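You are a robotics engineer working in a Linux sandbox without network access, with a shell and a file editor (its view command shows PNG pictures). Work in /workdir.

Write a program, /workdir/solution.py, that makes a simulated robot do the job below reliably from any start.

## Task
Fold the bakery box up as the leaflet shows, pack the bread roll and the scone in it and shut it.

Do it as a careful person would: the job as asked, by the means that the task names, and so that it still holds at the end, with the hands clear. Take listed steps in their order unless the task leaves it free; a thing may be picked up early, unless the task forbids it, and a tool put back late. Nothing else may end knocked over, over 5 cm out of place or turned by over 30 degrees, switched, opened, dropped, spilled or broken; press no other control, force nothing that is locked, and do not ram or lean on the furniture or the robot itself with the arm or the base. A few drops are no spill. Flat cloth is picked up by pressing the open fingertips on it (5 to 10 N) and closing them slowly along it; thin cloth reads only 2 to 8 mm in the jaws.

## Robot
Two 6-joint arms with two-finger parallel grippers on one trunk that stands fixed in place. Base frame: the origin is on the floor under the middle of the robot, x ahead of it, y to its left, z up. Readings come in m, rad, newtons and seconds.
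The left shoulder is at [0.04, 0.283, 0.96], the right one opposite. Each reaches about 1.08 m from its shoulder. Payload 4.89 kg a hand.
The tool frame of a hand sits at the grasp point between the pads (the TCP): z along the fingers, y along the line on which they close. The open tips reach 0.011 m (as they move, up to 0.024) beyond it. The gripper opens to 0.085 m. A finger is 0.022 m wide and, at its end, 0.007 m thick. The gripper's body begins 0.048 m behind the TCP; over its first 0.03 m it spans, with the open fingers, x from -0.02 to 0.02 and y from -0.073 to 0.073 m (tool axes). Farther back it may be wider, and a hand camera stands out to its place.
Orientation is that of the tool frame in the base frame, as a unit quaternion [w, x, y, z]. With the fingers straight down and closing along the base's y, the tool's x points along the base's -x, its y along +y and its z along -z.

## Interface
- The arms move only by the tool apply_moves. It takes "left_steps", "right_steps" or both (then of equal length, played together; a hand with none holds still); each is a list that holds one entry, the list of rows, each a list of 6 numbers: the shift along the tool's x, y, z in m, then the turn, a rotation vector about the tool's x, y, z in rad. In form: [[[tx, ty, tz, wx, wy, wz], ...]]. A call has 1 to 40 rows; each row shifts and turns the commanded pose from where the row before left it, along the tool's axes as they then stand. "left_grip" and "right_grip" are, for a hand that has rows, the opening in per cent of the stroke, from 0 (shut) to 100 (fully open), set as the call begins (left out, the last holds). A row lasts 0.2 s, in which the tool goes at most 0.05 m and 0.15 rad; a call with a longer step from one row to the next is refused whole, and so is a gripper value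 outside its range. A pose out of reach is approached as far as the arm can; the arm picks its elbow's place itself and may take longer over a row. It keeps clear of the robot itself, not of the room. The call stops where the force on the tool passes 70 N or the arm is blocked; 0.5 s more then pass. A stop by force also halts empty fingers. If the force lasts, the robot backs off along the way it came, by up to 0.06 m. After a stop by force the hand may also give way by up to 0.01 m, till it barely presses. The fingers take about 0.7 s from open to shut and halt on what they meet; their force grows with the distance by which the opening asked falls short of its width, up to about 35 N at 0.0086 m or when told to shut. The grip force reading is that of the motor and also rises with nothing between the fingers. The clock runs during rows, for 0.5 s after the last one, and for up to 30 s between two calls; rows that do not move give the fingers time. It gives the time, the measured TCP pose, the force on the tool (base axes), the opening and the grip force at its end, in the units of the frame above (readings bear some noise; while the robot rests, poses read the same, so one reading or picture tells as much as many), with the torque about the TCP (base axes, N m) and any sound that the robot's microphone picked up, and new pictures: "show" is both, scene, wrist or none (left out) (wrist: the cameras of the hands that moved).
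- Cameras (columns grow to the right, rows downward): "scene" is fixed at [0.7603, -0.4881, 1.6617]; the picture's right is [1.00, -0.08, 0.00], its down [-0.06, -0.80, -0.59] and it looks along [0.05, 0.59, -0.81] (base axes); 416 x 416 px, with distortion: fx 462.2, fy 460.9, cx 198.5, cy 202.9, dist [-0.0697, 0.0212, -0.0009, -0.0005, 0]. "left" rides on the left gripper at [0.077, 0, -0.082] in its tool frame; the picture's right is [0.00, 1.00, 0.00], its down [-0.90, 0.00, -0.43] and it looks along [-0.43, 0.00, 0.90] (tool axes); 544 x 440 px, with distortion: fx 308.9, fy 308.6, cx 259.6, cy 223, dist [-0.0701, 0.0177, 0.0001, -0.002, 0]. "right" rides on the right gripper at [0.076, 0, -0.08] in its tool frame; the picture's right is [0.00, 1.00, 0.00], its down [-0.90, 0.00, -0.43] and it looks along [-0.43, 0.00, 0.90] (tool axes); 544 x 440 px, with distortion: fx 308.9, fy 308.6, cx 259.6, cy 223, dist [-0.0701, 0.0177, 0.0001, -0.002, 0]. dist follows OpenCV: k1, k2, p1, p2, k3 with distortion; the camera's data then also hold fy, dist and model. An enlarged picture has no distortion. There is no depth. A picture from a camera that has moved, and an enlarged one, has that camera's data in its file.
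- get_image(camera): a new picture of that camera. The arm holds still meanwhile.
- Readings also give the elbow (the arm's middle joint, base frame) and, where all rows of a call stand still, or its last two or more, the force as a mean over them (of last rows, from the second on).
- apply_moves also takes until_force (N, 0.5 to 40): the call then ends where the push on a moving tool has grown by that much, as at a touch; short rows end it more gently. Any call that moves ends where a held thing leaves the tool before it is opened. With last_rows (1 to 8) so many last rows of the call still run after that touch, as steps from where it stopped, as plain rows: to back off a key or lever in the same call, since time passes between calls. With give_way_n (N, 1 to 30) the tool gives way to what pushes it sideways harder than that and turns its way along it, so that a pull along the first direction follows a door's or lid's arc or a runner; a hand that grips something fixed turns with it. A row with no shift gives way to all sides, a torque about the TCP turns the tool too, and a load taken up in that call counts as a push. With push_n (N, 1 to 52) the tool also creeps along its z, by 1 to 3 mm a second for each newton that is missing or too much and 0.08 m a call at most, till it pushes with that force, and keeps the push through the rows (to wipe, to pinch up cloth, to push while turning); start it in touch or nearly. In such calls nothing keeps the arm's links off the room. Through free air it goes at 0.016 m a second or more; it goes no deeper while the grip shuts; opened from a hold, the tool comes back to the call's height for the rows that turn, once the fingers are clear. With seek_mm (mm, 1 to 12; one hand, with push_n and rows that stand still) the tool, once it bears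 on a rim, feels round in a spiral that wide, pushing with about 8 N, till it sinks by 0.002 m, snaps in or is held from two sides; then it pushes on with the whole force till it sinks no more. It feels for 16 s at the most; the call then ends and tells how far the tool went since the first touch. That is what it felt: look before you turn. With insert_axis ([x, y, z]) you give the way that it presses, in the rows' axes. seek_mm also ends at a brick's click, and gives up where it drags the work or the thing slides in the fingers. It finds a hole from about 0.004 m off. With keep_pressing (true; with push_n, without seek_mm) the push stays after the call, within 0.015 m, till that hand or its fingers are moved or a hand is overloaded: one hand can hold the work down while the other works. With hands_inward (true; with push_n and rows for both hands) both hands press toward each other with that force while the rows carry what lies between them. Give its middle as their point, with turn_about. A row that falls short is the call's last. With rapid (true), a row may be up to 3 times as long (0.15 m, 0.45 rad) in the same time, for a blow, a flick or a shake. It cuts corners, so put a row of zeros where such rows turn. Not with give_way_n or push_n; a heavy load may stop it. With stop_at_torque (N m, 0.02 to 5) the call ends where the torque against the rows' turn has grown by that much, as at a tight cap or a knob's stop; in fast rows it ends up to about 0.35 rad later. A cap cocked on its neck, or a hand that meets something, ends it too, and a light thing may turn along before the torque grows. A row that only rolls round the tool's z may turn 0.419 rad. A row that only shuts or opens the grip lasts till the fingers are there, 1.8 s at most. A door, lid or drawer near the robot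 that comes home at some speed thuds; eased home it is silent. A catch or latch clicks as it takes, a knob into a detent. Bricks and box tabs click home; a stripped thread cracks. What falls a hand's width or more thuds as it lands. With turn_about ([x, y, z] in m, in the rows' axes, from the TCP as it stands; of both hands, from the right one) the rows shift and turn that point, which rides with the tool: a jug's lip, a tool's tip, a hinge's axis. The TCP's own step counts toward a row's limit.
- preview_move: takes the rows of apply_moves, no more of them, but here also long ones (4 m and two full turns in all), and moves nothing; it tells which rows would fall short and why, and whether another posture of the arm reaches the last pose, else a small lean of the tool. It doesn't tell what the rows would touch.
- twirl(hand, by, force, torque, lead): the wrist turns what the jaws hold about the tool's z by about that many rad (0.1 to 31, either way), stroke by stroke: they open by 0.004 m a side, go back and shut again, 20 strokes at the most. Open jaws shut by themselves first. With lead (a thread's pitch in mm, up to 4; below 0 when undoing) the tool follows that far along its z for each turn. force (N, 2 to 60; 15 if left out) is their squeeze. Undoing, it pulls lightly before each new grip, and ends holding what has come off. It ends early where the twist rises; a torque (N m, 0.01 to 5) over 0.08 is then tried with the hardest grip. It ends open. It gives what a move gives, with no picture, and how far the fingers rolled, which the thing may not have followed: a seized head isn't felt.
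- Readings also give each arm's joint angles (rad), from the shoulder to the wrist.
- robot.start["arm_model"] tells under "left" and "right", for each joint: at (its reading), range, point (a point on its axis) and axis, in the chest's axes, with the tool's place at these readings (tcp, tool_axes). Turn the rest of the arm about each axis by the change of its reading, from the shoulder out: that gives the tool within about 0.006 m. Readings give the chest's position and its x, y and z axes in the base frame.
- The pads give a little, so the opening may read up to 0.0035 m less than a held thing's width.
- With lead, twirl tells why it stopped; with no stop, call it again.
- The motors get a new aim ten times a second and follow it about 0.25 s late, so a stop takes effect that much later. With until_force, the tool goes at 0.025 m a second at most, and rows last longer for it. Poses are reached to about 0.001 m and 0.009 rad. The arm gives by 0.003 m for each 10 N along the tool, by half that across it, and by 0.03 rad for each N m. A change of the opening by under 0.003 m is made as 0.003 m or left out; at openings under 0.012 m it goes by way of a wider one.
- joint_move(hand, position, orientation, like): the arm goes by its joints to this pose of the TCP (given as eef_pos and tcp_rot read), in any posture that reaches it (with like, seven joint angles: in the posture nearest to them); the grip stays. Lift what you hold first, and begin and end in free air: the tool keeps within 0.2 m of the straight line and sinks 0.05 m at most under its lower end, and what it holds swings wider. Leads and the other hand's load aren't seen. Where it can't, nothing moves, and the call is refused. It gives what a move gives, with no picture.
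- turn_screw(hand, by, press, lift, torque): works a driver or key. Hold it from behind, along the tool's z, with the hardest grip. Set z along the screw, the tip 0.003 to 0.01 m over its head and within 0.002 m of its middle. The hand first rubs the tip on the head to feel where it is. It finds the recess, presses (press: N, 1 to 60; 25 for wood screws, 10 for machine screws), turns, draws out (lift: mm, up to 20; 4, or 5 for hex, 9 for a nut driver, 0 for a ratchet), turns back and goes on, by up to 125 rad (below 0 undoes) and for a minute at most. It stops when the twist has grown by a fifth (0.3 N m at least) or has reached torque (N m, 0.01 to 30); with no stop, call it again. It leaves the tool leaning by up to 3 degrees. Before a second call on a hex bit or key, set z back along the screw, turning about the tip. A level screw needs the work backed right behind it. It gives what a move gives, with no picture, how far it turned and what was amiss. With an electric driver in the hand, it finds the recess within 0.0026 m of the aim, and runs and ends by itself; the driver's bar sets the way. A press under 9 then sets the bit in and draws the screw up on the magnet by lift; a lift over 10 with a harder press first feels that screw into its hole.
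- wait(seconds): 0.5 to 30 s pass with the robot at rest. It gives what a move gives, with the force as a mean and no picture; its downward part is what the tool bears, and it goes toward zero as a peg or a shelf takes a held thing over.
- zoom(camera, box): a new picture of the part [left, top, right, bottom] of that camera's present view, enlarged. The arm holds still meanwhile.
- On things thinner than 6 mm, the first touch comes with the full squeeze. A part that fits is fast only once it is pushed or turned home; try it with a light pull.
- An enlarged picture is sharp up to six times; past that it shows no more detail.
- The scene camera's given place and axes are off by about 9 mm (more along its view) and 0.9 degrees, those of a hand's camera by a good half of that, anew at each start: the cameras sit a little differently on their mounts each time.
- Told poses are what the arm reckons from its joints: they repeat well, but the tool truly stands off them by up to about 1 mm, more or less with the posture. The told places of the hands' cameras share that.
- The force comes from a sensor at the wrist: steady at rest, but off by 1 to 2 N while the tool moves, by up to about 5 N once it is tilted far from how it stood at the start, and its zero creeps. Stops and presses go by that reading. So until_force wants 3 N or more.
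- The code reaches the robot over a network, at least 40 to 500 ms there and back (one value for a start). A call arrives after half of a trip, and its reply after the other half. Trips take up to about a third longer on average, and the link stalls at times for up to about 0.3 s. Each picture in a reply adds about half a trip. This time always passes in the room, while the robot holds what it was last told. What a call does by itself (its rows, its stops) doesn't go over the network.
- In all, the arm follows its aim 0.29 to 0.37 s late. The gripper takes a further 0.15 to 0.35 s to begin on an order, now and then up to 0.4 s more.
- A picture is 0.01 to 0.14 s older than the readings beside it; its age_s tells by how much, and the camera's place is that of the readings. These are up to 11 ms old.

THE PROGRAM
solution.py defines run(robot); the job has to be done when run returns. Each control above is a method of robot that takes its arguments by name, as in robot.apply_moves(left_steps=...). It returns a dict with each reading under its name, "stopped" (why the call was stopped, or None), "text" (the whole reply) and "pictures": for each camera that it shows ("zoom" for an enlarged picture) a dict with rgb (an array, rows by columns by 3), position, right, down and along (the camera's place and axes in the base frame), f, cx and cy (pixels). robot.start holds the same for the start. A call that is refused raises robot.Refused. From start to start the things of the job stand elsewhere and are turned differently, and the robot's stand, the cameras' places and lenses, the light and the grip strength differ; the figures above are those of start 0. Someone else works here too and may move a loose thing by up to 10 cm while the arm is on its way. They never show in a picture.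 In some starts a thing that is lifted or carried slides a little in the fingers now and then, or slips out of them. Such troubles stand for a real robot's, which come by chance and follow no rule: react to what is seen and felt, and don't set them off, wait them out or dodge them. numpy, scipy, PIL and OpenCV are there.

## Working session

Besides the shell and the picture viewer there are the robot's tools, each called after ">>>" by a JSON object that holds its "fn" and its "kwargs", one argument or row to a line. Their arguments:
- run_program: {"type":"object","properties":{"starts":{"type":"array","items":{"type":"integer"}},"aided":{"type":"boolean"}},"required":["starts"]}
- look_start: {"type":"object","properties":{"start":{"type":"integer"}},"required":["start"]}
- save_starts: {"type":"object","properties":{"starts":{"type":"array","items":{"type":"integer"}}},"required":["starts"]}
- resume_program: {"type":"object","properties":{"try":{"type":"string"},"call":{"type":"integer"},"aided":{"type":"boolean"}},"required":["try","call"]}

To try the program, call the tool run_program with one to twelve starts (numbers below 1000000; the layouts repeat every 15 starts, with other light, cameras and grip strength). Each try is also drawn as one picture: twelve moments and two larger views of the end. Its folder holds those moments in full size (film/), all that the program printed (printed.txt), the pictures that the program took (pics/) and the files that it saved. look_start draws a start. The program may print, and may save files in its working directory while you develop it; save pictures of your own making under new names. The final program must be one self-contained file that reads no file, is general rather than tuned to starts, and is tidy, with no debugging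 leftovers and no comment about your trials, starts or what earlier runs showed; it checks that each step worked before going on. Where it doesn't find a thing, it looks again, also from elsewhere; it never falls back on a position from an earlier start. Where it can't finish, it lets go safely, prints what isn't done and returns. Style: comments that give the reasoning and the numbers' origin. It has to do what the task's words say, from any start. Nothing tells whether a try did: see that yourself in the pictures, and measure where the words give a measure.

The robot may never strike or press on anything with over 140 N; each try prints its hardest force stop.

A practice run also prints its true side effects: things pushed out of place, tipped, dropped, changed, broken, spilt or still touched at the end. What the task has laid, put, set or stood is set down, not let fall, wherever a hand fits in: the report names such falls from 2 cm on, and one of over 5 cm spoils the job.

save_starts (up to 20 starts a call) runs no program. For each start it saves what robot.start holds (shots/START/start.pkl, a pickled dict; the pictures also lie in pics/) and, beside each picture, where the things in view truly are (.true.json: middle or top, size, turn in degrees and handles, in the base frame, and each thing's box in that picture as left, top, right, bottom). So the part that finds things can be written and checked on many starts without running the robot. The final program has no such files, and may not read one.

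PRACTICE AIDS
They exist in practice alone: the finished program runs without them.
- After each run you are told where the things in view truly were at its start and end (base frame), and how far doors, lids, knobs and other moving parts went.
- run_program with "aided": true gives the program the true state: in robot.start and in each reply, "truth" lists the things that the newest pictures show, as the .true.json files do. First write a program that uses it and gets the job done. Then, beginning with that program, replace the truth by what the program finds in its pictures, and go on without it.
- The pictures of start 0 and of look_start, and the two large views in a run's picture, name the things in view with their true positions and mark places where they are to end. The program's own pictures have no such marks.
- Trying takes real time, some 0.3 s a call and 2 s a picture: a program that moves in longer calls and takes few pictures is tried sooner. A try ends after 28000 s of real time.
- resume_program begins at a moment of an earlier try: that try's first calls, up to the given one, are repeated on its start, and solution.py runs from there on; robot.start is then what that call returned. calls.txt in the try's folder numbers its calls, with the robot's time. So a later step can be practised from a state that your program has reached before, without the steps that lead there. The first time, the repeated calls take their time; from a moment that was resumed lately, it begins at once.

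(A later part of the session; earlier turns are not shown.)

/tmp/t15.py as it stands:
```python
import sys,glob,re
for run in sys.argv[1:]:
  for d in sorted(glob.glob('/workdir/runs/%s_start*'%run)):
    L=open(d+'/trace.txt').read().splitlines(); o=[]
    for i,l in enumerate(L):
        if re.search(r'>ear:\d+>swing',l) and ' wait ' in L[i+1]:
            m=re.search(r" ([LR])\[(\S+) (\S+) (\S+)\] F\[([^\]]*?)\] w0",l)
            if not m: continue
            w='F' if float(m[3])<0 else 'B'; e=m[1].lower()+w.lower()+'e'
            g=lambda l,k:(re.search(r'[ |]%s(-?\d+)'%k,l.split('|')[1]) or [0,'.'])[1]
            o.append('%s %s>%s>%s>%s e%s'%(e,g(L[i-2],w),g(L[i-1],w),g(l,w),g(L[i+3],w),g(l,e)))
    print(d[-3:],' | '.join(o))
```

```bash
cd /workdir && cat src/e_job.py
```

```text
# ---------------------------------------------------------------------- the job

class Job:
    def __init__(self, robot):
        self.hands = Hands(robot)
        self.mounts = {hand: np.eye(4) for hand in NAME}  # true camera poses against the told ones
        self.angles = {}     # the creases, as last seen or expected
        self.edge = None     # the table's front edge, and the view that it is taken from
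        self.edge_view = None
        self.walls = []      # planes that the arms keep behind
        self.pastries = []   # where those that aren't packed were last seen, in the base frame
        self.packed = []     # where the others lie, in the box's frame
        self.carrier = None  # the hand that holds a pastry
        self.clicked = set()  # the sides whose tabs have gone home
        self.closings = Counter()  # how often each side has been pinched shut
        self.table_felt = False
        self.lead = RIGHT    # the hand that takes the first part in a stage
        self.stand = None    # the blank's place for folding, in the edge's frame
        self.berth = None    # the box's place for packing and shutting

    @property
    def box(self):
        return self.hands.frame

    def strain(self, hand, T):
        return self.hands.arm[hand].strain(T, self.walls)

    # ------------------------------------------------------------------ looking

    def picture(self, hand):
        reply = self.hands.note(self.hands.robot.get_image(camera=NAME[hand]))
        return View(reply['pictures'][NAME[hand]], self.hands.opening(hand), self.mounts[hand])

    def look(self, hand, target, distance, headings, slants=(0, 10, 20, 30, 45), height=220):
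        """A picture of a point of the base frame, from the first of these
        directions that the arm takes comfortably."""
        poses = [eye(target, distance, heading, slant) for slant in slants for heading in headings]
        best = min(range(len(poses)), key=lambda i: self.strain(hand, poses[i]) + 0.5 * i / len(poses))
        self.hands.reach(hand, inv(self.box) @ poses[best], height, grip=85)
        self.hands.grip(hand, 85)
        return self.picture(hand)

    def look_at_box(self, hand, distance=340, turn=0, slants=(8, 18, 30, 40), aim=(0, 30, 0)):
        self.park(-hand)
        heading = yaw_of(self.box) + 90 + turn
        return self.look(hand, carry(self.box, aim), distance, (heading, heading + hand * 30), slants)

    def park(self, hand):
        """Out of the way, beside the box and above the open lid's wings."""
        x, y, z = self.box[:3, 3]
        spots = [pose((np.clip(x - 80, 440, 540), y - hand * aside, z + 250), axes(-Z, -X)) for aside in (340, 300, 260)]
        spot = min(spots, key=lambda spot: self.strain(hand, spot))
        if gap(spot, self.hands.told[hand])[0] > 60:
            self.hands.reach(hand, inv(self.box) @ spot, 220, grip=85)

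    def survey(self):
        """Find the blank, the table and the pastries."""
        hands = self.hands
        # The hands start some 0.3 m above the work; from 0.15 m higher a camera takes in half the table.
        level = np.mean([hands.told[hand][2, 3] for hand in NAME]) - 280
        for ahead in (650, 800, 500):
            hands.frame = flat_pose(ahead, 0, level, 0)
            views = [self.look(hand, np.array([ahead, -hand * 230, level]), 500, (0,), (10, 20, 30), 350)
                     for hand in NAME]
            score, box = max((search_card([view], {}, shift(hands.frame, z=z), 400, range(0, 360, 6))
                              for view in views for z in range(-100, 101, 25)), key=lambda found: found[0])
            if score > 0.33:
                break
        else:
            raise Trouble('the blank is nowhere to be seen')
        hands.frame, _ = fit(views, lambda x: (box @ flat_pose(*x), {}), np.array([20, 20, 30, 5]), WIDE_SPANS)
        self.find_table(views)
        self.search_pastries()

    def find_table(self, views):
        """Its front edge: roughly from the first views, then from right above it."""
        centre = self.box[:3, 3]
        edges = [find_edge(view, centre) for view in views]
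        for rough in [edge for edge in edges if edge is not None] + [flat_pose(*centre - 150 * X, -90)]:
            target = carry(rough, (carry(inv(rough), centre)[0], 120, 0))
            hand = LEFT if target[1] > 0 else RIGHT
            self.park(-hand)
            view = self.look(hand, target, 400, yaw_of(rough) + 90 + np.array([0, 30, -30, 60, -60]), (8, 13))
            self.edge, self.edge_view = find_edge(view, centre), view
            if self.edge is not None and carry(inv(self.edge), view.camera[:3, 3])[1] > 0:
                break
        else:
            raise Trouble("the table's edge is not to be seen")
        # A wall may stand at either end of the table, unless the robot itself is there.
        for side, end in zip((LEFT, RIGHT), table_ends(views + [view], self.edge)):
            normal = side * self.edge[:3, 0]
            offset = normal @ carry(self.edge, end * X)
            if offset > normal @ self.hands.arm[side].points[0] + 100:
                self.walls.append((normal, offset))

    def search_pastries(self):
        """Their rough places; the table is searched till both are accounted for."""
        middle = carry(inv(self.edge), self.box[:3, 3])[0]
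        spots = [(RIGHT, 330, 220), (LEFT, -330, 220), (RIGHT, 200, 380), (LEFT, -200, 380), (RIGHT, 150, 100)]
        for hand, along, depth in spots:
            target = carry(self.edge, (middle + along, depth, 30))
            self.park(-hand)
            view = self.look(hand, target, 420, (yaw_of(self.edge) + 90, 0), (10, 25, 35, 45))
            for place in find_pastries(view, target, 330):
                on_table = 10 < carry(inv(self.edge), place)[1] < 500
                known = self.pastries + [carry(self.box, spot) for spot in self.packed]
                if on_table and len(known) < 2 and all(np.linalg.norm(place - other) > 45 for other in known):
                    self.pastries.append(place)
            if len(self.pastries + self.packed) == 2:
                return
        raise Trouble('the two pastries are not to be seen')

    def locate(self, view, moved=()):
        """Take the box's pose and its creases' angles from a view, if it shows them."""
        square = [name for side in self.clicked for name in ('front', 'back', ('front ear', side), ('back ear', side),
                                                             ('top', side), ('inner', side))]
        guesses = [{**self.angles, **dict.fromkeys(square, 89.5)}]
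        if 'lid' in moved and self.bent('lid', 70):  # a lid whose flap has missed springs back to 55 degrees
            guesses.append({**guesses[0], 'lid': 55, 'flap': 50})

        def readings(box, guess):
            return [read_box(view, start, guess, moved, square) for start in likely_poses(view, box, guess)]

        found = [reading for guess in guesses for reading in readings(self.box, guess)]
        if max(share for *_, share in found) < 0.78:  # it may be further off than that search reaches
            for guess in guesses:
                score, rough = search_card([view], guess, self.box, 130, range(-60, 61, 4))
                found += readings(rough, guess)
                # A flat blank's silhouette is proof enough, which helps till the cameras are calibrated.
                if not guess and score > 0.33:
                    found.append((rough, guess, 0.58))
        box, angles, share = max(found, key=lambda reading: reading[2])
        # A shut box has so plain an outline that a half open one bears out 0.7 of it.
        if share < (0.78 if angles.get('lid', 0) > 70 else 0.58):
            return False
        self.hands.frame, self.angles = box, angles
        return True

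    def check(self, hand, *moved):
        """Look at the box after the creases `moved` were worked on. Where it isn't made out,
        or one of them seems to have failed, a view from elsewhere decides."""
        expected, view = self.angles, self.look_at_box(hand)
        located = self.locate(view, moved)
        if located and all(abs(self.angles[name] - expected[name]) < 15 for name in moved if name in expected):
            return view
        first, self.angles = self.angles, expected
        for hand, distance, turn in ((hand, 380, hand * 40), (-hand, 440, 0)):
            other = self.look_at_box(hand, distance, turn, (25, 35, 15))
            if self.locate(other, moved):
                return other
        if not located:
            raise Trouble('the box is not to be made out')
        self.angles = first
        return view

    def calibrate(self):
        """The cameras sit some 5 mm and 0.5 degrees off their told poses, which is 10 mm on
        the table. Views of the flat blank from three sides only agree once that is undone."""
        views = {}
        for hand in (LEFT, RIGHT):
            views[hand] = []
            for turn, distance in ((-65, 400), (65, 400), (0, 330)):
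                views[hand].append(self.look_at_box(hand, distance, turn, (5, 15, 25, 35), (0, 70, 0)))
        self.locate(views[RIGHT][-1])
        box = self.box

        def model(x):
            for hand, error in zip(NAME, x[3:].reshape(2, 6)):
                self.mounts[hand][:] = pose(error[:3], cv2.Rodrigues(error[3:] * DEG)[0])
            return box @ flat_pose(x[0], x[1], 0, x[2]), {}

        scales = np.array([15, 15, 2] + [5, 5, 5, 0.6, 0.6, 0.6] * 2)
        self.hands.frame, _ = fit(views[LEFT] + views[RIGHT], model, scales, WIDE_SPANS)
        edge = find_edge(self.edge_view, self.box[:3, 3])
        if edge is not None:
            self.edge = edge

    # ----------------------------------------------------------- moving the box

    def room(self, box):
        """How far the card keeps from the pastries' board, whose corners lie 75 mm from them."""
        points = rim(box, self.angles)[:, None, :2]
        return np.linalg.norm(points - np.array(self.pastries)[:, :2], axis=2).min() - 75

    def choose_place(self, reach, leads, stands):
        """Where the arms take a stage's poses best: the place in the edge's frame, with
        one of the given (depth, turn), and which hand is to lead."""
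        here = carry(inv(self.edge), self.box[:3, 3])[0]
        poses = {lead: reach(lead) for lead in leads}

        def cost(choice):
            box = self.edge @ choice[0]
            distance, turn = gap(box, self.box)
            return (sum(self.strain(hand, box @ T) for hand, T in poses[choice[1]])
                    + max(0, 1 - self.room(box) / 40) ** 2 + distance / 2000 + turn / 200)

        def best(middle, offsets):
            return min(((flat_pose(middle + along, depth, 0, turn), lead)
                        for along in offsets for depth, turn in stands for lead in leads), key=cost)

        return best(best(here, range(-180, 181, 90))[0][0, 3], (0, -25, 25, -50, 50))

    def drag_path(self, goal):
        """Poses of the box on its way to the goal: by way of a point that keeps it off
        the board, and without swinging it further back, where the leaflet stands."""
        def depth(box):
            return carry(inv(self.edge), rim(box, self.angles))[:, 1].max()

        def leg(start, end):
            # Two fingertips turn the box only while it slides, by a degree in 4 mm. Where
            # the way is too short for that, they go round small circles as well.
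            distance, angle = gap(start, end)
            laps = np.ceil(4 * angle / (2 * np.pi * 12)) if distance < 4 * angle - 4 else 0
            return [pose(self.edge[:3, :3] @ (12 * Y - rot(Z, 360 * laps * t) @ (12 * Y))) @ blend(start, end, t)
                    for t in np.linspace(0, 1, int(10 * laps or 6) + 1)[1:]]

        room, limit = min(15, self.room(self.box), self.room(goal)), max(depth(self.box), depth(goal))

        def cost(way):
            return (max(room - self.room(box) for box in way) + max(depth(box) - limit for box in way) / 2
                    + sum(gap(*step)[0] for step in zip([self.box] + way, way)) / 50)

        vias = [pose(blend(self.box, goal, moved)[:3, 3] + aside * self.edge[:3, 0],
                     blend(self.box, goal, turned)[:3, :3])
                for moved in (0.5, 0, 1) for turned in (0.5, 0, 1) for aside in (0, -50, 50)]
        return min([leg(self.box, goal)] + [leg(self.box, via) + leg(via, goal) for via in vias], key=cost)

    def drag(self, goal):
        """Two fingertips press on the floor with about 15 N, which holds better
        on card than card does on the table, and slide the box."""
        hands, flat = self.hands, not self.angles
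        opening, spot = (76, 10 * Y) if flat else (56, -8 * Y)
        # The tips lose about 6 % of the way and a quarter of the turn by slipping.
        wanted = inv(self.box) @ goal
        beyond = flat_pose(*1.06 * wanted[:3, 3], 1.3 * yaw_of(wanted) + np.clip(yaw_of(wanted), -0.7, 0.7))
        moves = [inv(self.box) @ box for box in self.drag_path(self.box @ beyond)]
        grips = [(hand, tip(spot + CARD * Z, rot(Z, turn) @ DOWN, opening))
                 for turn in ((0, 180) if flat else (0,)) for hand in (RIGHT, LEFT)]
        hand, press = min(grips, key=lambda grip: round(sum(
            self.strain(grip[0], shift(self.box @ move @ grip[1], z=z))
            for move in (np.eye(4), moves[len(moves) // 2], moves[-1]) for z in (0, 140)), 1))
        self.park(-hand)
        hands.reach(hand, shift(press, z=90), 150, grip=opening)
        if not self.table_felt:
            self.feel_table(hand, press)
        press = shift(press, z=-6)
        hands.go(hand, shift(press, z=12), step=25)
        hands.go(hand, press, step=5, rest=1)
        hands.go(hand, *[move @ press for move in moves], step=10, turn=2.5, rest=1)
        hands.go(hand, shift(moves[-1] @ press, z=20), step=10)
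        hands.frame = self.box @ wanted
        return hand

    def feel_down(self, hand, start, depth):
        """Lower the hand till it touches. Returns the tool's pose at which the touch begins."""
        hands = self.hands
        hands.go(hand, start, step=25, rest=3)
        free = hands.force(hand)[2]
        if hands.go(hand, shift(start, z=-depth), step=2.5, until=3):
            return None
        hands.go(hand, shift(hands.aim(hand), z=-1), rest=3)
        return shift(hands.at(hand), z=(hands.force(hand)[2] - free) / 30)

    def feel_table(self, hand, press):
        touched = self.feel_down(hand, shift(press, z=25), 55)
        if touched is None:
            raise Trouble('the table is not where it was seen')
        error = touched[2, 3] - press[2, 3]
        self.hands.frame, self.edge = shift(self.box, z=error), shift(self.edge, z=error)
        self.pastries = [place + error * Z for place in self.pastries]
        self.table_felt = True

    def lies_at(self, place, along, across):
        """Whether the flat blank's ends would lie within `along` and `across` the
< truncated lines 277-549 >
...> 30 for other in self.packed)]
        if not found:
            return False
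        place = found[0]
        self.pastries.insert(0, carry(self.box, place))
        turn, forward = self.grasp_angles(hand, place, found[1:] + self.packed)
        over = partial(holding, place, turn=turn, forward=forward)
        hands.reach(hand, over(85), height, grip=78)
        if not self.pastries_in(self.picture(hand), place, 14):  # it has been moved meanwhile
            return False
        # The open tips feel for the board or the table, except where the knuckles would meet the walls.
        lowest = SET_HEIGHT if np.all(np.abs(place[:2]) < (160, 130)) else 3
        touched = self.feel_down(hand, over(52, opening=78), 52 - lowest)
        support = 0 if touched is None else touched[2, 3] - over(0, opening=78)[2, 3]
        if support > 22:  # a finger has come down on the pastry
            return False
        hands.go(hand, over(max(support + GRIP_HEIGHT, lowest)), step=10)
        # The roll is 57 mm across and the scone 52. A squeeze of 5 mm holds them, one of 9 mm
        # spoils them. The jaws move by 3 mm at the least, and only the roll resists the first two steps.
        hands.grip(hand, 60)
        if self.nip(hand, 53.9) + self.nip(hand, 50.8) < 1:
            self.nip(hand, 47.7)
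        return True

    def nip(self, hand, opening):
        """Close the jaws to `opening` and return their force there."""
        self.hands.grip(hand, opening, carrying=True)
        return self.steady_squeeze(hand)

    def steady_squeeze(self, hand):
        forces = []
        for _ in range(4):
            self.hands.wait(0.5)
            forces.append(self.hands.squeeze(hand))
        return np.mean(forces[1:])  # on a thing that they touch, the jaws may first open and close anew

    def convey(self, hand, goal, step):
        """Move with a pastry; False if it leaves the fingers. The robot also stops when it only
        slides a little, but then the jaws still press with 0.5 N or more, and empty ones with 0.1."""
        for _ in range(4):
            if self.hands.travel(hand, goal, step=step, carrying=True):
                return True
            if self.steady_squeeze(hand) < 0.3:
                break
        return False

    def bring_over(self, hand, spot):
        """Carry the pastry low to the box's side, and from there over the wall to `spot`.
        Returns False if it leaves the fingers on the way."""
        hands, (*_, turn) = self.hands, spot
        place, *others = carry(inv(self.box), self.pastries)
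        gate = np.array([hand * 190, 20])  # beside the box and in front of the lid's wing
        passes_other = any((other - place)[:2] @ (gate - place[:2]) > 0 for other in others)
        height, path = (70 if passes_other else 36), []
        lifted = shift(hands.aim(hand), z=height - tips_height(hands.aim(hand)))
        if abs(place[0]) < 190 and place[1] > 55:
            path.append(shift(lifted, gate[0] - place[0]))
        if abs(place[0]) >= 190 or place[1] > 55:
            path.append(holding(gate, height, turn))
        path += [shift((path or [lifted])[-1], z=OVER_WALL - height), holding(spot, OVER_WALL, turn)]
        return (self.convey(hand, lifted, 5) and self.steady_squeeze(hand) > 0.25
                and all(self.convey(hand, goal, 20) for goal in path))

    def set_down(self, hand):
        """Lower the pastry as far as the knuckles let it, and open the fingers a little."""
        hands = self.hands
        standing = shift(hands.aim(hand), z=SET_HEIGHT - tips_height(hands.aim(hand)))
        hands.go(hand, standing, step=4, until=3, carrying=True)
        hands.grip(hand, 60)
        self.carrier = None

    def packer(self):
        """The hand on whose side the next pastry lies."""
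        return LEFT if self.pastries and carry(inv(self.box), self.pastries[0])[0] < -60 else RIGHT

    def pack(self):
        """Carry the nearest pastry into the box, and see what then lies in there."""
        hands, spot = self.hands, self.free_spot()
        if not self.pastries:
            self.search_pastries()
        self.pastries.sort(key=lambda place: np.linalg.norm(place - self.box[:3, 3]))
        hand, fallen = self.packer(), False
        self.park(-hand)
        self.park(hand)  # the straight way from over the box would meet the lid
        if self.pick(hand):
            self.carrier = hand
            fallen = not self.bring_over(hand, spot)
            self.set_down(hand)  # even jaws that feel empty only open once they are down
            self.pastries = self.pastries[1:] + [np.r_[hands.measured(hand)[:2, 3], self.box[2, 3] + 22]]
        hands.go(hand, shift(hands.aim(hand), z=max(0, 90 - tips_height(hands.aim(hand)))), step=15)
        seen = list(filter(inside, self.pastries_in(self.check(hand), 20 * Z, 80)))[:2]
        # One that has fallen into the box is taken up again and set down properly.
        astray = [place for place in seen if fallen and all(np.linalg.norm(place - other) > 30 for other in self.packed)]
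        self.packed = [place for place in seen if not any(place is other for other in astray)]
        outside = [place for place in self.pastries if not inside(carry(inv(self.box), place))]
        self.pastries = ([carry(self.box, place) for place in astray] + outside)[:2 - len(self.packed)]

    # ---------------------------------------------------------- shutting the lid

    def hold_lid(self, hand, outward):
        """The open fingers come down over the lid, which leans back, draw it upright
        and pinch it 20 mm below the flap's crease."""
        hands = self.hands

        def at(height, y):
            return astride_lid(hand, height, y, outward)

        hands.reach(hand, at(155, 35), 225, grip=80)
        hands.go(hand, at(120, 35), at(105, 25), step=25)
        hands.go(hand, at(105, -8), at(80, -8), grip=22, step=12)
        self.angles.update(LID_UP)
        hands.go(hand, at(80, 0), grip=0, rest=3)

    def fold_wing(self, hand):
        hands = self.hands
        self.park(hand)
        self.hold_lid(-hand, 25 if hand == self.lead else 0)
        entry = push(hand, 'wing', 0, LID_UP, clear=14)
        hands.reach(hand, shift(entry, hand * 40), 190, grip=0)
        hands.go(hand, entry, push(hand, 'wing', 0, LID_UP))
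        self.swing(hand, 'wing', 0, 163, lambda angle: LID_UP)
        hands.wait(5)
        self.swing(hand, 'wing', 163, 70, lambda angle: LID_UP)
        self.angles['wing', hand] = 95
        hands.go(hand, back_off(hands.aim(hand), 70))
        hands.grip(-hand, 40)
        self.angles.update(lid=-11)
        hands.go(-hand, shift(hands.aim(-hand), z=80), step=25)
        self.check(-hand, 'lid', ('wing', hand))

    def hold_rim(self, hand, overlap):
        """Hold the box down by a side wall, with about 15 N."""
        self.hands.reach(hand, shift(on_rim(hand, 30, overlap), hand * 25), 0, grip=50)
        self.hands.go(hand, on_rim(hand, 4, overlap), step=15)
        self.hands.go(hand, on_rim(hand, -9, overlap), step=4, rest=1)
        self.assure_hold(hand)

    def assure_hold(self, hand):
        """A hand that presses stands about 6 mm short of its aim."""
        if self.hands.at(hand)[2, 3] < self.hands.aim(hand)[2, 3] + 3:
            raise Trouble(f'the {NAME[hand]} hand has no hold on the box')

    def fold_flap(self):
        """The hand that holds the lid slides up onto the flap and turns it over. It is left
        at about 55 degrees: its spring against the front wall is what will keep the lid shut."""
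        hands, hand = self.hands, self.lead
        self.park(-hand)
        self.hold_lid(hand, 0)
        self.hold_rim(-hand, 10)
        hands.grip(hand, 6)
        hands.go(hand, astride_flap(hand, 0, 0), step=15)
        hands.go(hand, *[astride_flap(hand, -30 * t, 112 * t) for t in np.linspace(0, 1, 15)], rest=1)
        hands.wait(4)
        self.angles.update(flap=58, lid=-8)
        # Turning the fingers back with the flap would lift the box, so they open wide instead.
        hands.go(hand, back_off(hands.aim(hand), 12), grip=80, step=4, rest=3)
        hands.go(hand, back_off(hands.aim(hand), 50))
        hands.go(-hand, on_rim(-hand, 40, 10), step=10)
        self.check(hand, 'lid', 'flap')

    def reopen(self, hand):
        """After a tuck that has missed, the lid stays half shut and has lost the spring
        that the next tuck bends the flap against. Bending it backward restores that."""
        hands, flap = self.hands, self.angles['flap']
        start = shift(before_flap(hand, self.angles['lid'], flap), y=-20)
        hands.reach(hand, shift(start, z=60), 220, grip=0)
        self.hold_rim(-hand, 5.5)
        hands.go(hand, start)
        hands.go(hand, *[before_flap(hand, lid, flap) for lid in np.linspace(self.angles['lid'], -40, 16)], step=10)
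        hands.wait(12)
        hands.go(hand, *[before_flap(hand, lid, flap) for lid in np.linspace(-40, 30, 8)], step=15)
        self.angles.update(lid=10)
        hands.go(hand, shift(hands.aim(hand), 0, -15, 60))
        hands.go(-hand, on_rim(-hand, 40, 5.5), step=10)
        self.check(hand, 'lid', 'flap')

    def tuck(self, hand):
        """The front finger wipes the lid forward, slides over its crease and bends the flap to
        116 degrees, at which it passes 10 mm inside the front wall (at 103 it lands on it).
        Both fingers take lid and flap down till that is 14 mm in, then the front one lets go."""
        hands = self.hands
        hands.reach(hand, wiping(hand, 102, 215), 215, grip=TUCK_OPENING)
        self.hold_rim(-hand, 5.5)
        hands.go(hand, wiping(hand, 102, 132))
        for goal in (wiping(hand, 60, 134), wiping(hand, 20, 132), wiping(hand, -15, 126), on_flap(hand, 46, 60)):
            hands.go(hand, goal, step=10)
            self.assure_hold(-hand)
        hands.go(hand, *[on_flap(hand, 46 + 4 * t, 60 + 56 * t) for t in np.linspace(0, 1, 8)],
                 *[on_flap(hand, lid, 116) for lid in np.linspace(53, 70, 6)], step=8)
        hands.go(hand, on_lid(hand, 72, 48, 10), on_lid(hand, 76, 43, 5), step=6)

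    def shut(self):
        hands, hand = self.hands, self.lead
        if self.bent('lid', 68):  # the flap is in, or the lid wouldn't stay there
            hands.reach(hand, on_lid(hand, 65, 43, 6), 215, grip=TUCK_OPENING)
        else:
            if self.bent('lid', 30):
                self.reopen(hand)
            self.tuck(hand)
        hands.go(hand, on_lid(hand, 82, 35, 2), on_lid(hand, 90, 28, -1), step=6, rest=1)
        # The longer the lid's crease is held, the less it springs.
        hands.go(hand, shift(hands.aim(hand), z=-3), rest=1)
        hands.wait(12)
        self.angles.update(lid=90, flap=90)
        hands.go(hand, shift(hands.aim(hand), z=40), step=5, rest=3)
        hands.rise(-hand, 110)
        self.check(hand, 'lid', 'flap')
        self.park(hand)

    def move_in(self):
        stands = [(75, 0), (100, 0)] + [(depth, side * turn) for depth, turn in ((85, 22), (92, 30), (120, 30))
                                        for side in NAME]
        self.berth, self.lead = self.choose_place(partial(lid_reach, self.packer()), (RIGHT, LEFT), stands)
        self.bring_to(self.berth, 22, 18)

    def at_berth(self):
        return self.berth is not None and self.lies_at(self.berth, 45, 45)

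    def plan(self):
        """The steps in the leaflet's order: what each is to achieve, whether that is so
        by what was last seen, and how it is done. A step that has come undone, such as
        an ear that has sprung back, is thereby taken up again."""
        lead, body = self.lead, self.locked(LEFT) and self.locked(RIGHT)
        flap = self.bent('flap', 33) or self.bent('lid', 30)
        steps = [('find the blank and the pastries', self.edge is not None and self.pastries + self.packed, self.survey),
                 ("draw the blank to the table's edge", body or self.berth is not None or self.at_edge(), self.set_up),
                 ('fold the back wall up', self.bent('back', 62), self.back_wall),
                 ('fold the front wall up', self.bent('front', 62), self.front_wall)]
        steps += [(f'fold the {NAME[side]} ears in', self.bent(('outer', side), 20) or all(
            self.bent(ear, 72) for ear in EARS if ear[1] == side), partial(self.fold_ears, side)) for side in (lead, -lead)]
        steps += [(f'lock the {NAME[side]} side wall', self.locked(side), partial(self.fold_side, side))
                  for side in (-lead, lead)]
        return steps + [
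            ('slide the box back onto the table', self.packed or self.at_berth(), self.move_in),
            ('pack one pastry', len(self.packed) > 0, self.pack),
            ('pack the other pastry', len(self.packed) > 1, self.pack),
            *[(f"fold the lid's {NAME[side]} wing in", self.bent(('wing', side), 86) or flap,
               partial(self.fold_wing, side)) for side in (lead, -lead)],
            ('fold the tuck flap in', flap, self.fold_flap),
            ('shut the lid', self.bent('lid', 85), self.shut)]

    def retreat(self):
        """Let go of everything, draw the hands back along their fingers and raise them."""
        hands = self.hands
        for hand in sorted(NAME, key=lambda hand: hands.force(hand)[2]):  # the one that holds the box down goes last
            try:
                if self.carrier == hand:
                    self.set_down(hand)
                hands.grip(hand, min(85, hands.opening(hand) + 12))
                if hands.aim(hand)[2, 3] < 215:
                    hands.go(hand, back_off(hands.aim(hand), 50), step=10)
                    hands.rise(hand, 215)
            except (Trouble, hands.robot.Refused) as trouble:
                print(f'The {NAME[hand]} hand is not clear: {trouble}')

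    def attempt(self, what, action):
        """Run a step; True if it runs to its end."""
        try:
            action()
            return True
        except Exception as trouble:  # whatever has gone wrong, the hands are to let go
            print(f'Trouble at "{what}": {trouble}')
            self.retreat()
            return False

    def take_stock(self):
        if self.edge is not None:
            self.check(self.lead, *self.angles)

    def work(self):
        """Take up the first step that isn't done, till there is none or one has had
        its six tries. Returns what is left to do."""
        def to_do():
            return [(what, action) for what, done, action in self.plan() if not done]

        tries, left = Counter(), to_do()
        while left and tries[left[0][0]] < 6:
            what, action = left[0]
            tries[what] += 1
            # After a step that broke off, nothing about the box is known till it has been seen.
            if not any(self.attempt(what, action) for action in (action, self.take_stock, self.take_stock)):
                break
            left = to_do()
        return [what for what, _ in left]
```

```bash
cd /workdir && sed -n 275,552p src/e_job.py
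```

```text
    def lies_at(self, place, along, across):
        """Whether the flat blank's ends would lie within `along` and `across` the
        edge of where they do at `place`, which is given in the edge's frame."""
        ends = np.array([-190 * X, 190 * X])
        return np.all(np.abs(carry(inv(self.edge @ place) @ self.box, ends) - ends)[:, :2] < (along, across))

    def bring_to(self, place, along, across):
        for _ in range(6):
            if self.lies_at(place, along, across):
                return
            goal = self.edge @ place
            self.check(self.drag(blend(self.box, goal, 75 / max(75, gap(self.box, goal)[1]))))
        raise Trouble('the box does not slide to where it is wanted')

    def set_up(self):
        if self.stand is None:
            # The hand whose shoulder lies more in front of the box leads.
            self.lead = LEFT if yaw_of(self.edge) < -105 else RIGHT
            place, _ = self.choose_place(body_reach, [self.lead], [(OVERHANG, 0)])
            spot = carry(self.edge, place[:3, 3])
            # The blank stays well on the table till the cameras can be trusted.
            self.bring_to(shift(place, y=40), 35, 30)
            self.calibrate()
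            self.stand = pose((carry(inv(self.edge), spot)[0], OVERHANG, 0))
        self.bring_to(self.folding_place(), 15, 4)

    def folding_place(self):
        """Rocking the blank turns it by 2 degrees and draws it 2 mm toward the robot."""
        return shift(self.stand, y=-2) if self.angles else self.stand @ flat_pose(0, 0, 0, -2 * self.lead)

    def at_edge(self):
        return self.stand is not None and self.lies_at(self.folding_place(), 30, 10.5)

    # -------------------------------------------------------- folding the body

    def swing(self, hand, kind, start, end, others=lambda angle: {}):
        steps = np.linspace(start, end, 2 + int(abs(end - start) / 7))
        self.hands.go(hand, *[push(hand, kind, angle, others(angle)) for angle in steps], step=10, rest=2)

    def press(self, hand, where, depth, opening, height=110):
        """Bring the tips over where(hand, 0) and press them down by `depth`."""
        if self.hands.aim(-hand)[2, 3] > 170:  # it has just had a look
            self.park(-hand)
        self.hands.reach(hand, where(hand, 20), height, grip=opening)
        self.hands.go(hand, where(hand, 5), where(hand, -depth), step=6, rest=1)

    def back_wall(self):
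        """The back wall lies on the table, out of a finger's reach. One hand rocks
        the blank over the edge, the other goes in behind the wall and keeps it up
        while the floor is laid down again."""
        hands, holder, hand = self.hands, self.lead, -self.lead
        entry = push(hand, 'back', 0, rock=45, clear=20)
        self.press(holder, clamp, 5, 62)
        hands.reach(hand, shift(entry, hand * 90), 0, grip=0)
        hands.go(holder, *[clamp(holder, -5, rock) for rock in np.linspace(0, 45, 12)], step=4, rest=2)
        hands.go(hand, entry, push(hand, 'back', 0, rock=45, clear=9), step=20, rest=2)
        rocks = np.linspace(45, 0, 13)
        hands.together({holder: [clamp(holder, rock / 15 - 8, rock) for rock in rocks],
                        hand: [push(hand, 'back', 70 * (1 - rock / 45), rock=rock) for rock in rocks]}, rest=2)
        # The clamp is in the wall's way from 85 degrees on. A first set lets the
        # wall stand while the holder changes to a flatter hold.
        self.swing(hand, 'back', 70, 82)
        hands.wait(5)
        self.swing(hand, 'back', 82, 55)
        hands.go(hand, push(hand, 'back', 45, clear=14))
        hands.go(holder, clamp(holder, 30))
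        self.press(holder, low_pin, 9, 68, 0)
        self.swing(hand, 'back', 55, 155)
        hands.wait(12)
        self.swing(hand, 'back', 155, 80)
        self.angles.update({'back': 83, 'lid': -16, ('back ear', LEFT): -7, ('back ear', RIGHT): -7})
        hands.go(hand, shift(hands.aim(hand), hand * 100, 10, 40))
        hands.go(holder, low_pin(holder, 15))
        self.check(holder, 'back', 'lid')

    def front_wall(self):
        """The front wall overhangs the table, so a finger gets under it."""
        hands, hand = self.hands, self.lead
        start = push(hand, 'front', 0)
        hands.reach(hand, shift(start, hand * 60, -32, 110), 110, grip=0)
        self.press(-hand, side_pin, 9, 50)
        hands.go(hand, shift(start, 0, -32, 60), shift(start, 0, -32, -28), shift(start, 0, -5, -28))
        hands.go(hand, start, step=8, rest=2)
        self.swing(hand, 'front', 0, 150)
        hands.wait(12)
        self.swing(hand, 'front', 150, 70)
        self.angles.update({'front': 85, ('front ear', LEFT): -7, ('front ear', RIGHT): -7})
        hands.go(hand, shift(hands.aim(hand), 0, -15, 60), shift(hands.aim(hand), hand * 80, -15, 80))
        self.check(-hand, 'front')

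    def hold_side(self, hand):
        self.press(hand, straddle, 9, 30)

    def ease_front(self, hand):
        """A push on an ear tips its wall inward by some 7 degrees, and past square the ear
        catches in the floor's slot. Drawn out to 72 degrees, the front wall stays at 77."""
        self.hands.reach(hand, behind_front(hand, -34), 110, grip=0)
        self.hands.go(hand, behind_front(hand, -53), behind_front(hand, -42), step=5)
        self.angles['front'] = 77

    def ear(self, hand, kind):
        hands, wall = self.hands, kind.split()[0]

        def walls(angle):
            # The finger takes the ear along a rising path, to keep it off the floor.
            return {wall: np.interp(angle, (0, 70), (self.angles[wall], min(self.angles[wall], 74)))}

        hands.reach(hand, beside_ear(hand, kind, walls(0), True), 120, grip=0)
        hands.go(hand, beside_ear(hand, kind, walls(0), False), push(hand, kind, 0, walls(0)), step=15)
        self.swing(hand, kind, 0, 152, walls)
        hands.wait(5)
        self.swing(hand, kind, 152, 65, walls)
        self.angles[kind, hand] = 88
        hands.go(hand, back_off(hands.aim(hand), 70))

    def straighten(self, hand, kind):
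        """Bending the ears lets the walls sag outward. A wall under 84 degrees
        holds its ears so high that a side can't roll over them."""
        hands, start = self.hands, min(self.angles[kind], 82) - 20
        x, y, z = {'front': (20, -30, 50), 'back': (110, 10, 30)}[kind]
        away = shift(push(hand, kind, start), hand * x, y, z)
        hands.reach(hand, away, 120, grip=0)
        hands.go(hand, push(hand, kind, start))
        self.swing(hand, kind, start, 95)
        hands.wait(3)
        self.swing(hand, kind, 95, start)
        self.angles[kind] = 85
        hands.go(hand, away, shift(away, hand * 190 - away[0, 3], -away[1, 3], 40))  # round the lid's wing

    def raise_side(self, hand):
        """Lift the side by its overhanging corner, push it up against the ears
        and roll the inner wall over them."""
        # The finger, 22 mm wide, has to pass the table's edge and still reach under the corner, at y = -46.
        hands, edge = self.hands, -carry(inv(self.edge) @ self.box, hand * 200 * X)[1]
        y = np.clip(edge - 17, -47, -43)
        hands.reach(hand, shift(beside_side(hand, y - 7), z=42), 110, grip=0)
        if not hands.go(hand, beside_side(hand, y - 7), step=5, until=6):
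            raise Trouble("a finger meets the table's edge")
        hands.go(hand, beside_side(hand, y), under_side(hand, 0, y, 30, 8), step=6, turn=4, rest=1)
        lift = [(10, y, 30, 8), (20, y, 33, 8), (28, -40, 38, 6), (37, -20, 43, 3)]
        hands.go(hand, *[under_side(hand, *key) for key in lift], behind_side(hand, 45, 0, 28, 45, 0), step=10, rest=1)
        hands.go(hand, behind_side(hand, 50, 0, 28, 45, 48), grip=48, step=8, rest=2)
        over = [(60, 0, 32, 45), (75, 0, 36, 45), (90, 0, 38, 45), (90, 15, 38, 45), (90, 30, 36, 45),
                (90, 45, 34, 45), (90, 60, 32, 45), (90, 75, 30, 45), (90, 90, 29, 45), (90, 100, 31, 40),
                (90, 110, 35, 35), (90, 122, 42, 25)]
        hands.go(hand, *[behind_side(hand, *key, 48) for key in over], step=8, rest=2)

    def catch_side(self, hand):
        """A side that didn't lock stands half up. The outer finger pushes it
        upright before the inner one rolls it over the ears again."""
        hands, (around, opening) = self.hands, around_side(hand, 75, 40)
        hands.reach(hand, cupping(hand, 165, 40), 120, grip=85)
        hands.go(hand, cupping(hand, 135, 16), cupping(hand, 105, 22), around, step=8, rest=1)
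        hands.grip(hand, opening)  # only now, or the outer finger would shove the box
        for roll, outward in ((95, 38), (110, 33), (122, 25)):
            self.pinch(hand, roll, outward)

    def pinch(self, hand, roll, outward, lift=0):
        around, opening = around_side(hand, roll, outward)
        self.hands.go(hand, shift(around, z=lift), grip=opening, step=4, turn=3, rest=3)

    def close_side(self, hand):
        """Pinch the double wall shut; True if it closes to its full 6.3 mm. From 163 degrees on
        the tab scrapes over the floor, and a pad that dragged the wall down would wedge it.
        So the inner pad rises meanwhile, and where the tab stalls it lets go and begins anew."""
        for roll, outward in ((135, 20), (145, 12), (155, 4)):
            self.pinch(hand, roll, outward)
        for _ in range(4):
            self.pinch(hand, 161, 0)
            self.pinch(hand, 174, 6, 3)
            self.pinch(hand, 180, 0, 3)
            self.hands.grip(hand, 3)
            if self.hands.opening(hand) < 8:
                return True
        return False

    def lock_side(self, hand, clicks):
        """Close the double wall and press its top down on the ears. Friction alone would keep it
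        up for a while, so only a click, beyond the `clicks` so far, tells that the tab is in its slot."""
        hands = self.hands
        closed = self.close_side(hand)
        if closed and hands.clicks == clicks:  # the pads wipe the inner wall down
            hands.go(hand, shift(around_side(hand, 180, 0)[0], z=-8), grip=7, step=2, rest=2)
            hands.grip(hand, 3)
        hands.grip(hand, min(85, hands.opening(hand) + 24))
        hands.rise(hand, 105)
        if closed and hands.clicks == clicks:
            self.press(hand, on_top, 5, 0, 0)
            if hands.clicks == clicks:
                hands.go(hand, on_top(hand, -8), rest=3)
            hands.rise(hand, 105)
        self.closings[hand] += closed
        if hands.clicks > clicks or self.closings[hand] > 2:  # pressed home three times, it has no click left
            self.clicked.add(hand)
        # A side that is left loose springs back half way.
        self.angles.update(side_angles(hand, 90, 180) if closed else side_angles(hand, 52, 110))

    def fold_ears(self, hand):
        self.hold_side(-hand)
        if self.bent('front', 81):
            self.ease_front(hand)
        for kind in ('back ear', 'front ear'):
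            if self.angles[kind, hand] < 72:
                self.ear(hand, kind)
        self.hands.rise(-hand, 110)
        self.check(hand, *UPRIGHT, *EARS)

    def fold_side(self, hand):
        clicks = self.hands.clicks
        self.clicked.discard(hand)
        self.hold_side(-hand)
        if not self.locked(-hand):
            for wall in UPRIGHT:
                self.straighten(hand, wall)
        if self.bent(('outer', hand), 20):
            self.catch_side(hand)
        else:
            self.raise_side(hand)
        self.lock_side(hand, clicks)
        self.hands.rise(-hand, 110)
        self.check(hand, *UPRIGHT, *side_angles(hand, 0, 0))

    def bent(self, crease, angle):
        return self.angles.get(crease, 0) > angle

    def locked(self, side):
        return side in self.clicked and self.bent(('outer', side), 78)

    # ------------------------------------------------------------------ packing

    def pastries_in(self, view, place, reach):
        """The pastries that a view shows round a place, nearest first; all in the box's frame."""
        found = [carry(inv(self.box), spot) for spot in find_pastries(view, carry(self.box, place), reach)]
        return sorted(found, key=lambda spot: np.linalg.norm(spot - place))

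    def free_spot(self):
        """The first place in the box that leaves room for a pastry and the inner finger."""
        def shortfall(spot):
            x, y, turn = spot
            finger = (x, y) - np.sign(x) * 33 * rot(Z, turn)[:2, 0]
            return max([0] + [need - np.linalg.norm(other[:2] - point)
                              for other in self.packed for point, need in (((x, y), 54), (finger, 35))])

        spot = min(SPOTS, key=shortfall)
        if shortfall(spot) < 5:  # the other pastry slides aside by so much
            return spot
        # It has slipped into the middle, and has to be moved first.
        self.pastries.append(carry(self.box, self.packed.pop()))
        return SPOTS[0]

    def grasp_angles(self, hand, place, others):
        """The turn and lean to take a pastry with: as upright as the arm's reach
        allows, and with the gripper clear of the card and the other pastry."""
        card = rim(np.eye(4), self.angles)
        # Obstacles, how far the gripper reaches out at their height, and the room that it needs from there.
        obstacles = [(card, 44, 12), (card[card[:, 2] > 70], 70, 25), (np.reshape(others, (-1, 3)), 46, 52)]

        def cost(choice):
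            turn, forward = choice
            jaws = np.linspace(-1, 1, 9)[:, None] * rot(Z, turn)[:2, 0]
            crowded = sum(room - cdist(place[:2] + out * jaws, points[:, :2]).min(initial=room)
                          for points, out, room in obstacles)
            return (sum(self.strain(hand, self.box @ holding(place, z, *choice)) for z in (10, 90))
                    + forward / 30 + abs(turn) / 300 + crowded / 8)

        return min(((turn, forward) for turn in range(-90, 91, 15) for forward in (0, 8, 16, 24, 32)), key=cost)

    def pick(self, hand):
        """Take the first of the loose pastries by its sides; False if it isn't in the fingers."""
        hands, place = self.hands, carry(inv(self.box), self.pastries[0])
        height = 225 if np.linalg.norm(place - 80 * Y) < 220 else 140  # over the open lid, if that is near
        view = self.look(hand, self.pastries.pop(0), height + 75, (0, 50, -50, 100, -100, 150, -150),
                         (0, 12, 25), height)
        found = [spot for spot in self.pastries_in(view, place, 140)
                 if all(np.linalg.norm((spot - other)[:2]) > 30 for other in self.packed)]
        if not found:
            return False
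        place = found[0]
```

```bash
cd /workdir && cat runs/057_start162/printed.txt | head -60; ls runs/057_start162 runs/057_start162/pics | head -60; python3 /tmp/t15.py 057
```

```text
Trouble at "find the blank and the pastries": the two pastries are not to be seen
look: find the blank and the pastries call 34  | true 
again: find the blank and the pastries call 37  | true 
Trouble at "find the blank and the pastries": the two pastries are not to be seen
look: find the blank and the pastries call 71  | true 
again: find the blank and the pastries call 74  | true 
ALL DONE t=1181 B91 F89 flap89 lid90 lw95 rw93
runs/057_start162:
calls.txt
film
film.png
pics
printed.txt
shots.pkl
solution.py
states.pkl
trace.txt

runs/057_start162/pics:
000_left.json
000_left.png
000_right.json
000_right.png
000_scene.json
000_scene.png
004_left.json
004_left.png
010_right.json
010_right.png
015_left.json
015_left.png
020_right.json
020_right.png
025_left.json
025_left.png
031_right.json
031_right.png
036_left.json
036_left.png
041_right.json
041_right.png
048_right.json
048_right.png
053_left.json
053_left.png
058_right.json
058_right.png
063_left.json
063_left.png
068_right.json
068_right.png
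073_left.json
073_left.png
078_right.json
078_right.png
083_left.json
083_left.png
088_right.json
088_right.png
094_right.json
094_right.png
099_left.json
099_left.png
104_right.json
104_right.png
109_right.json
109_right.png
150 rbe 83>83>73>71 e150 | rfe 75>80>80>78 e150 | lbe 71>79>73>71 e154 | lfe 78>82>81>79 e154
151 rbe 83>83>73>72 e150 | rfe 74>74>79>77 e155 | lbe 72>80>73>72 e149 | lfe 77>77>79>77 e152
152 rbe 83>83>72>71 e148 | rfe 73>75>77>76 e153 | lbe 71>79>73>72 e148 | lfe 76>76>77>76 e154
153 rbe 82>82>73>71 e151 | rfe 73>76>79>77 e153 | lbe 71>79>73>71 e150 | lfe 77>77>78>77 e154
154 rbe 83>83>73>71 e150 | rfe 73>78>78>77 e154 | lbe 71>79>73>72 e147 | lfe 77>78>78>77 e152
155 rbe 83>83>74>72 e149 | rfe 73>76>77>76 e157 | lbe 72>80>74>73 e148 | lfe 76>77>78>77 e155
156 rbe 82>82>73>71 e148 | rfe 74>78>78>76 e154 | lbe 71>80>73>72 e148 | lfe 76>76>78>77 e157
158 rbe 84>84>74>72 e150 | rfe 74>77>80>77 e152 | lbe 72>81>76>74 e147 | lfe 77>77>78>77 e157
159 rbe 81>81>72>71 e151 | rfe 75>77>78>77 e153 | lbe 71>76>73>71 e150 | lfe 77>77>79>78 e152
161 rbe 82>82>74>71 e152 | rfe 74>80>92>92 e94 | lbe 72>79>74>71 e149 | lfe 74>77>77>76 e155 | rfe 76>76>78>77 e154
162 rbe 83>83>72>71 e150 | rfe 74>80>80>77 e154 | lbe 71>79>74>72 e152 | lfe 77>81>80>78 e153
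163 rbe 83>83>72>71 e151 | rfe 74>80>80>78 e155 | lbe 71>80>73>71 e146 | lfe 78>80>79>78 e154
```

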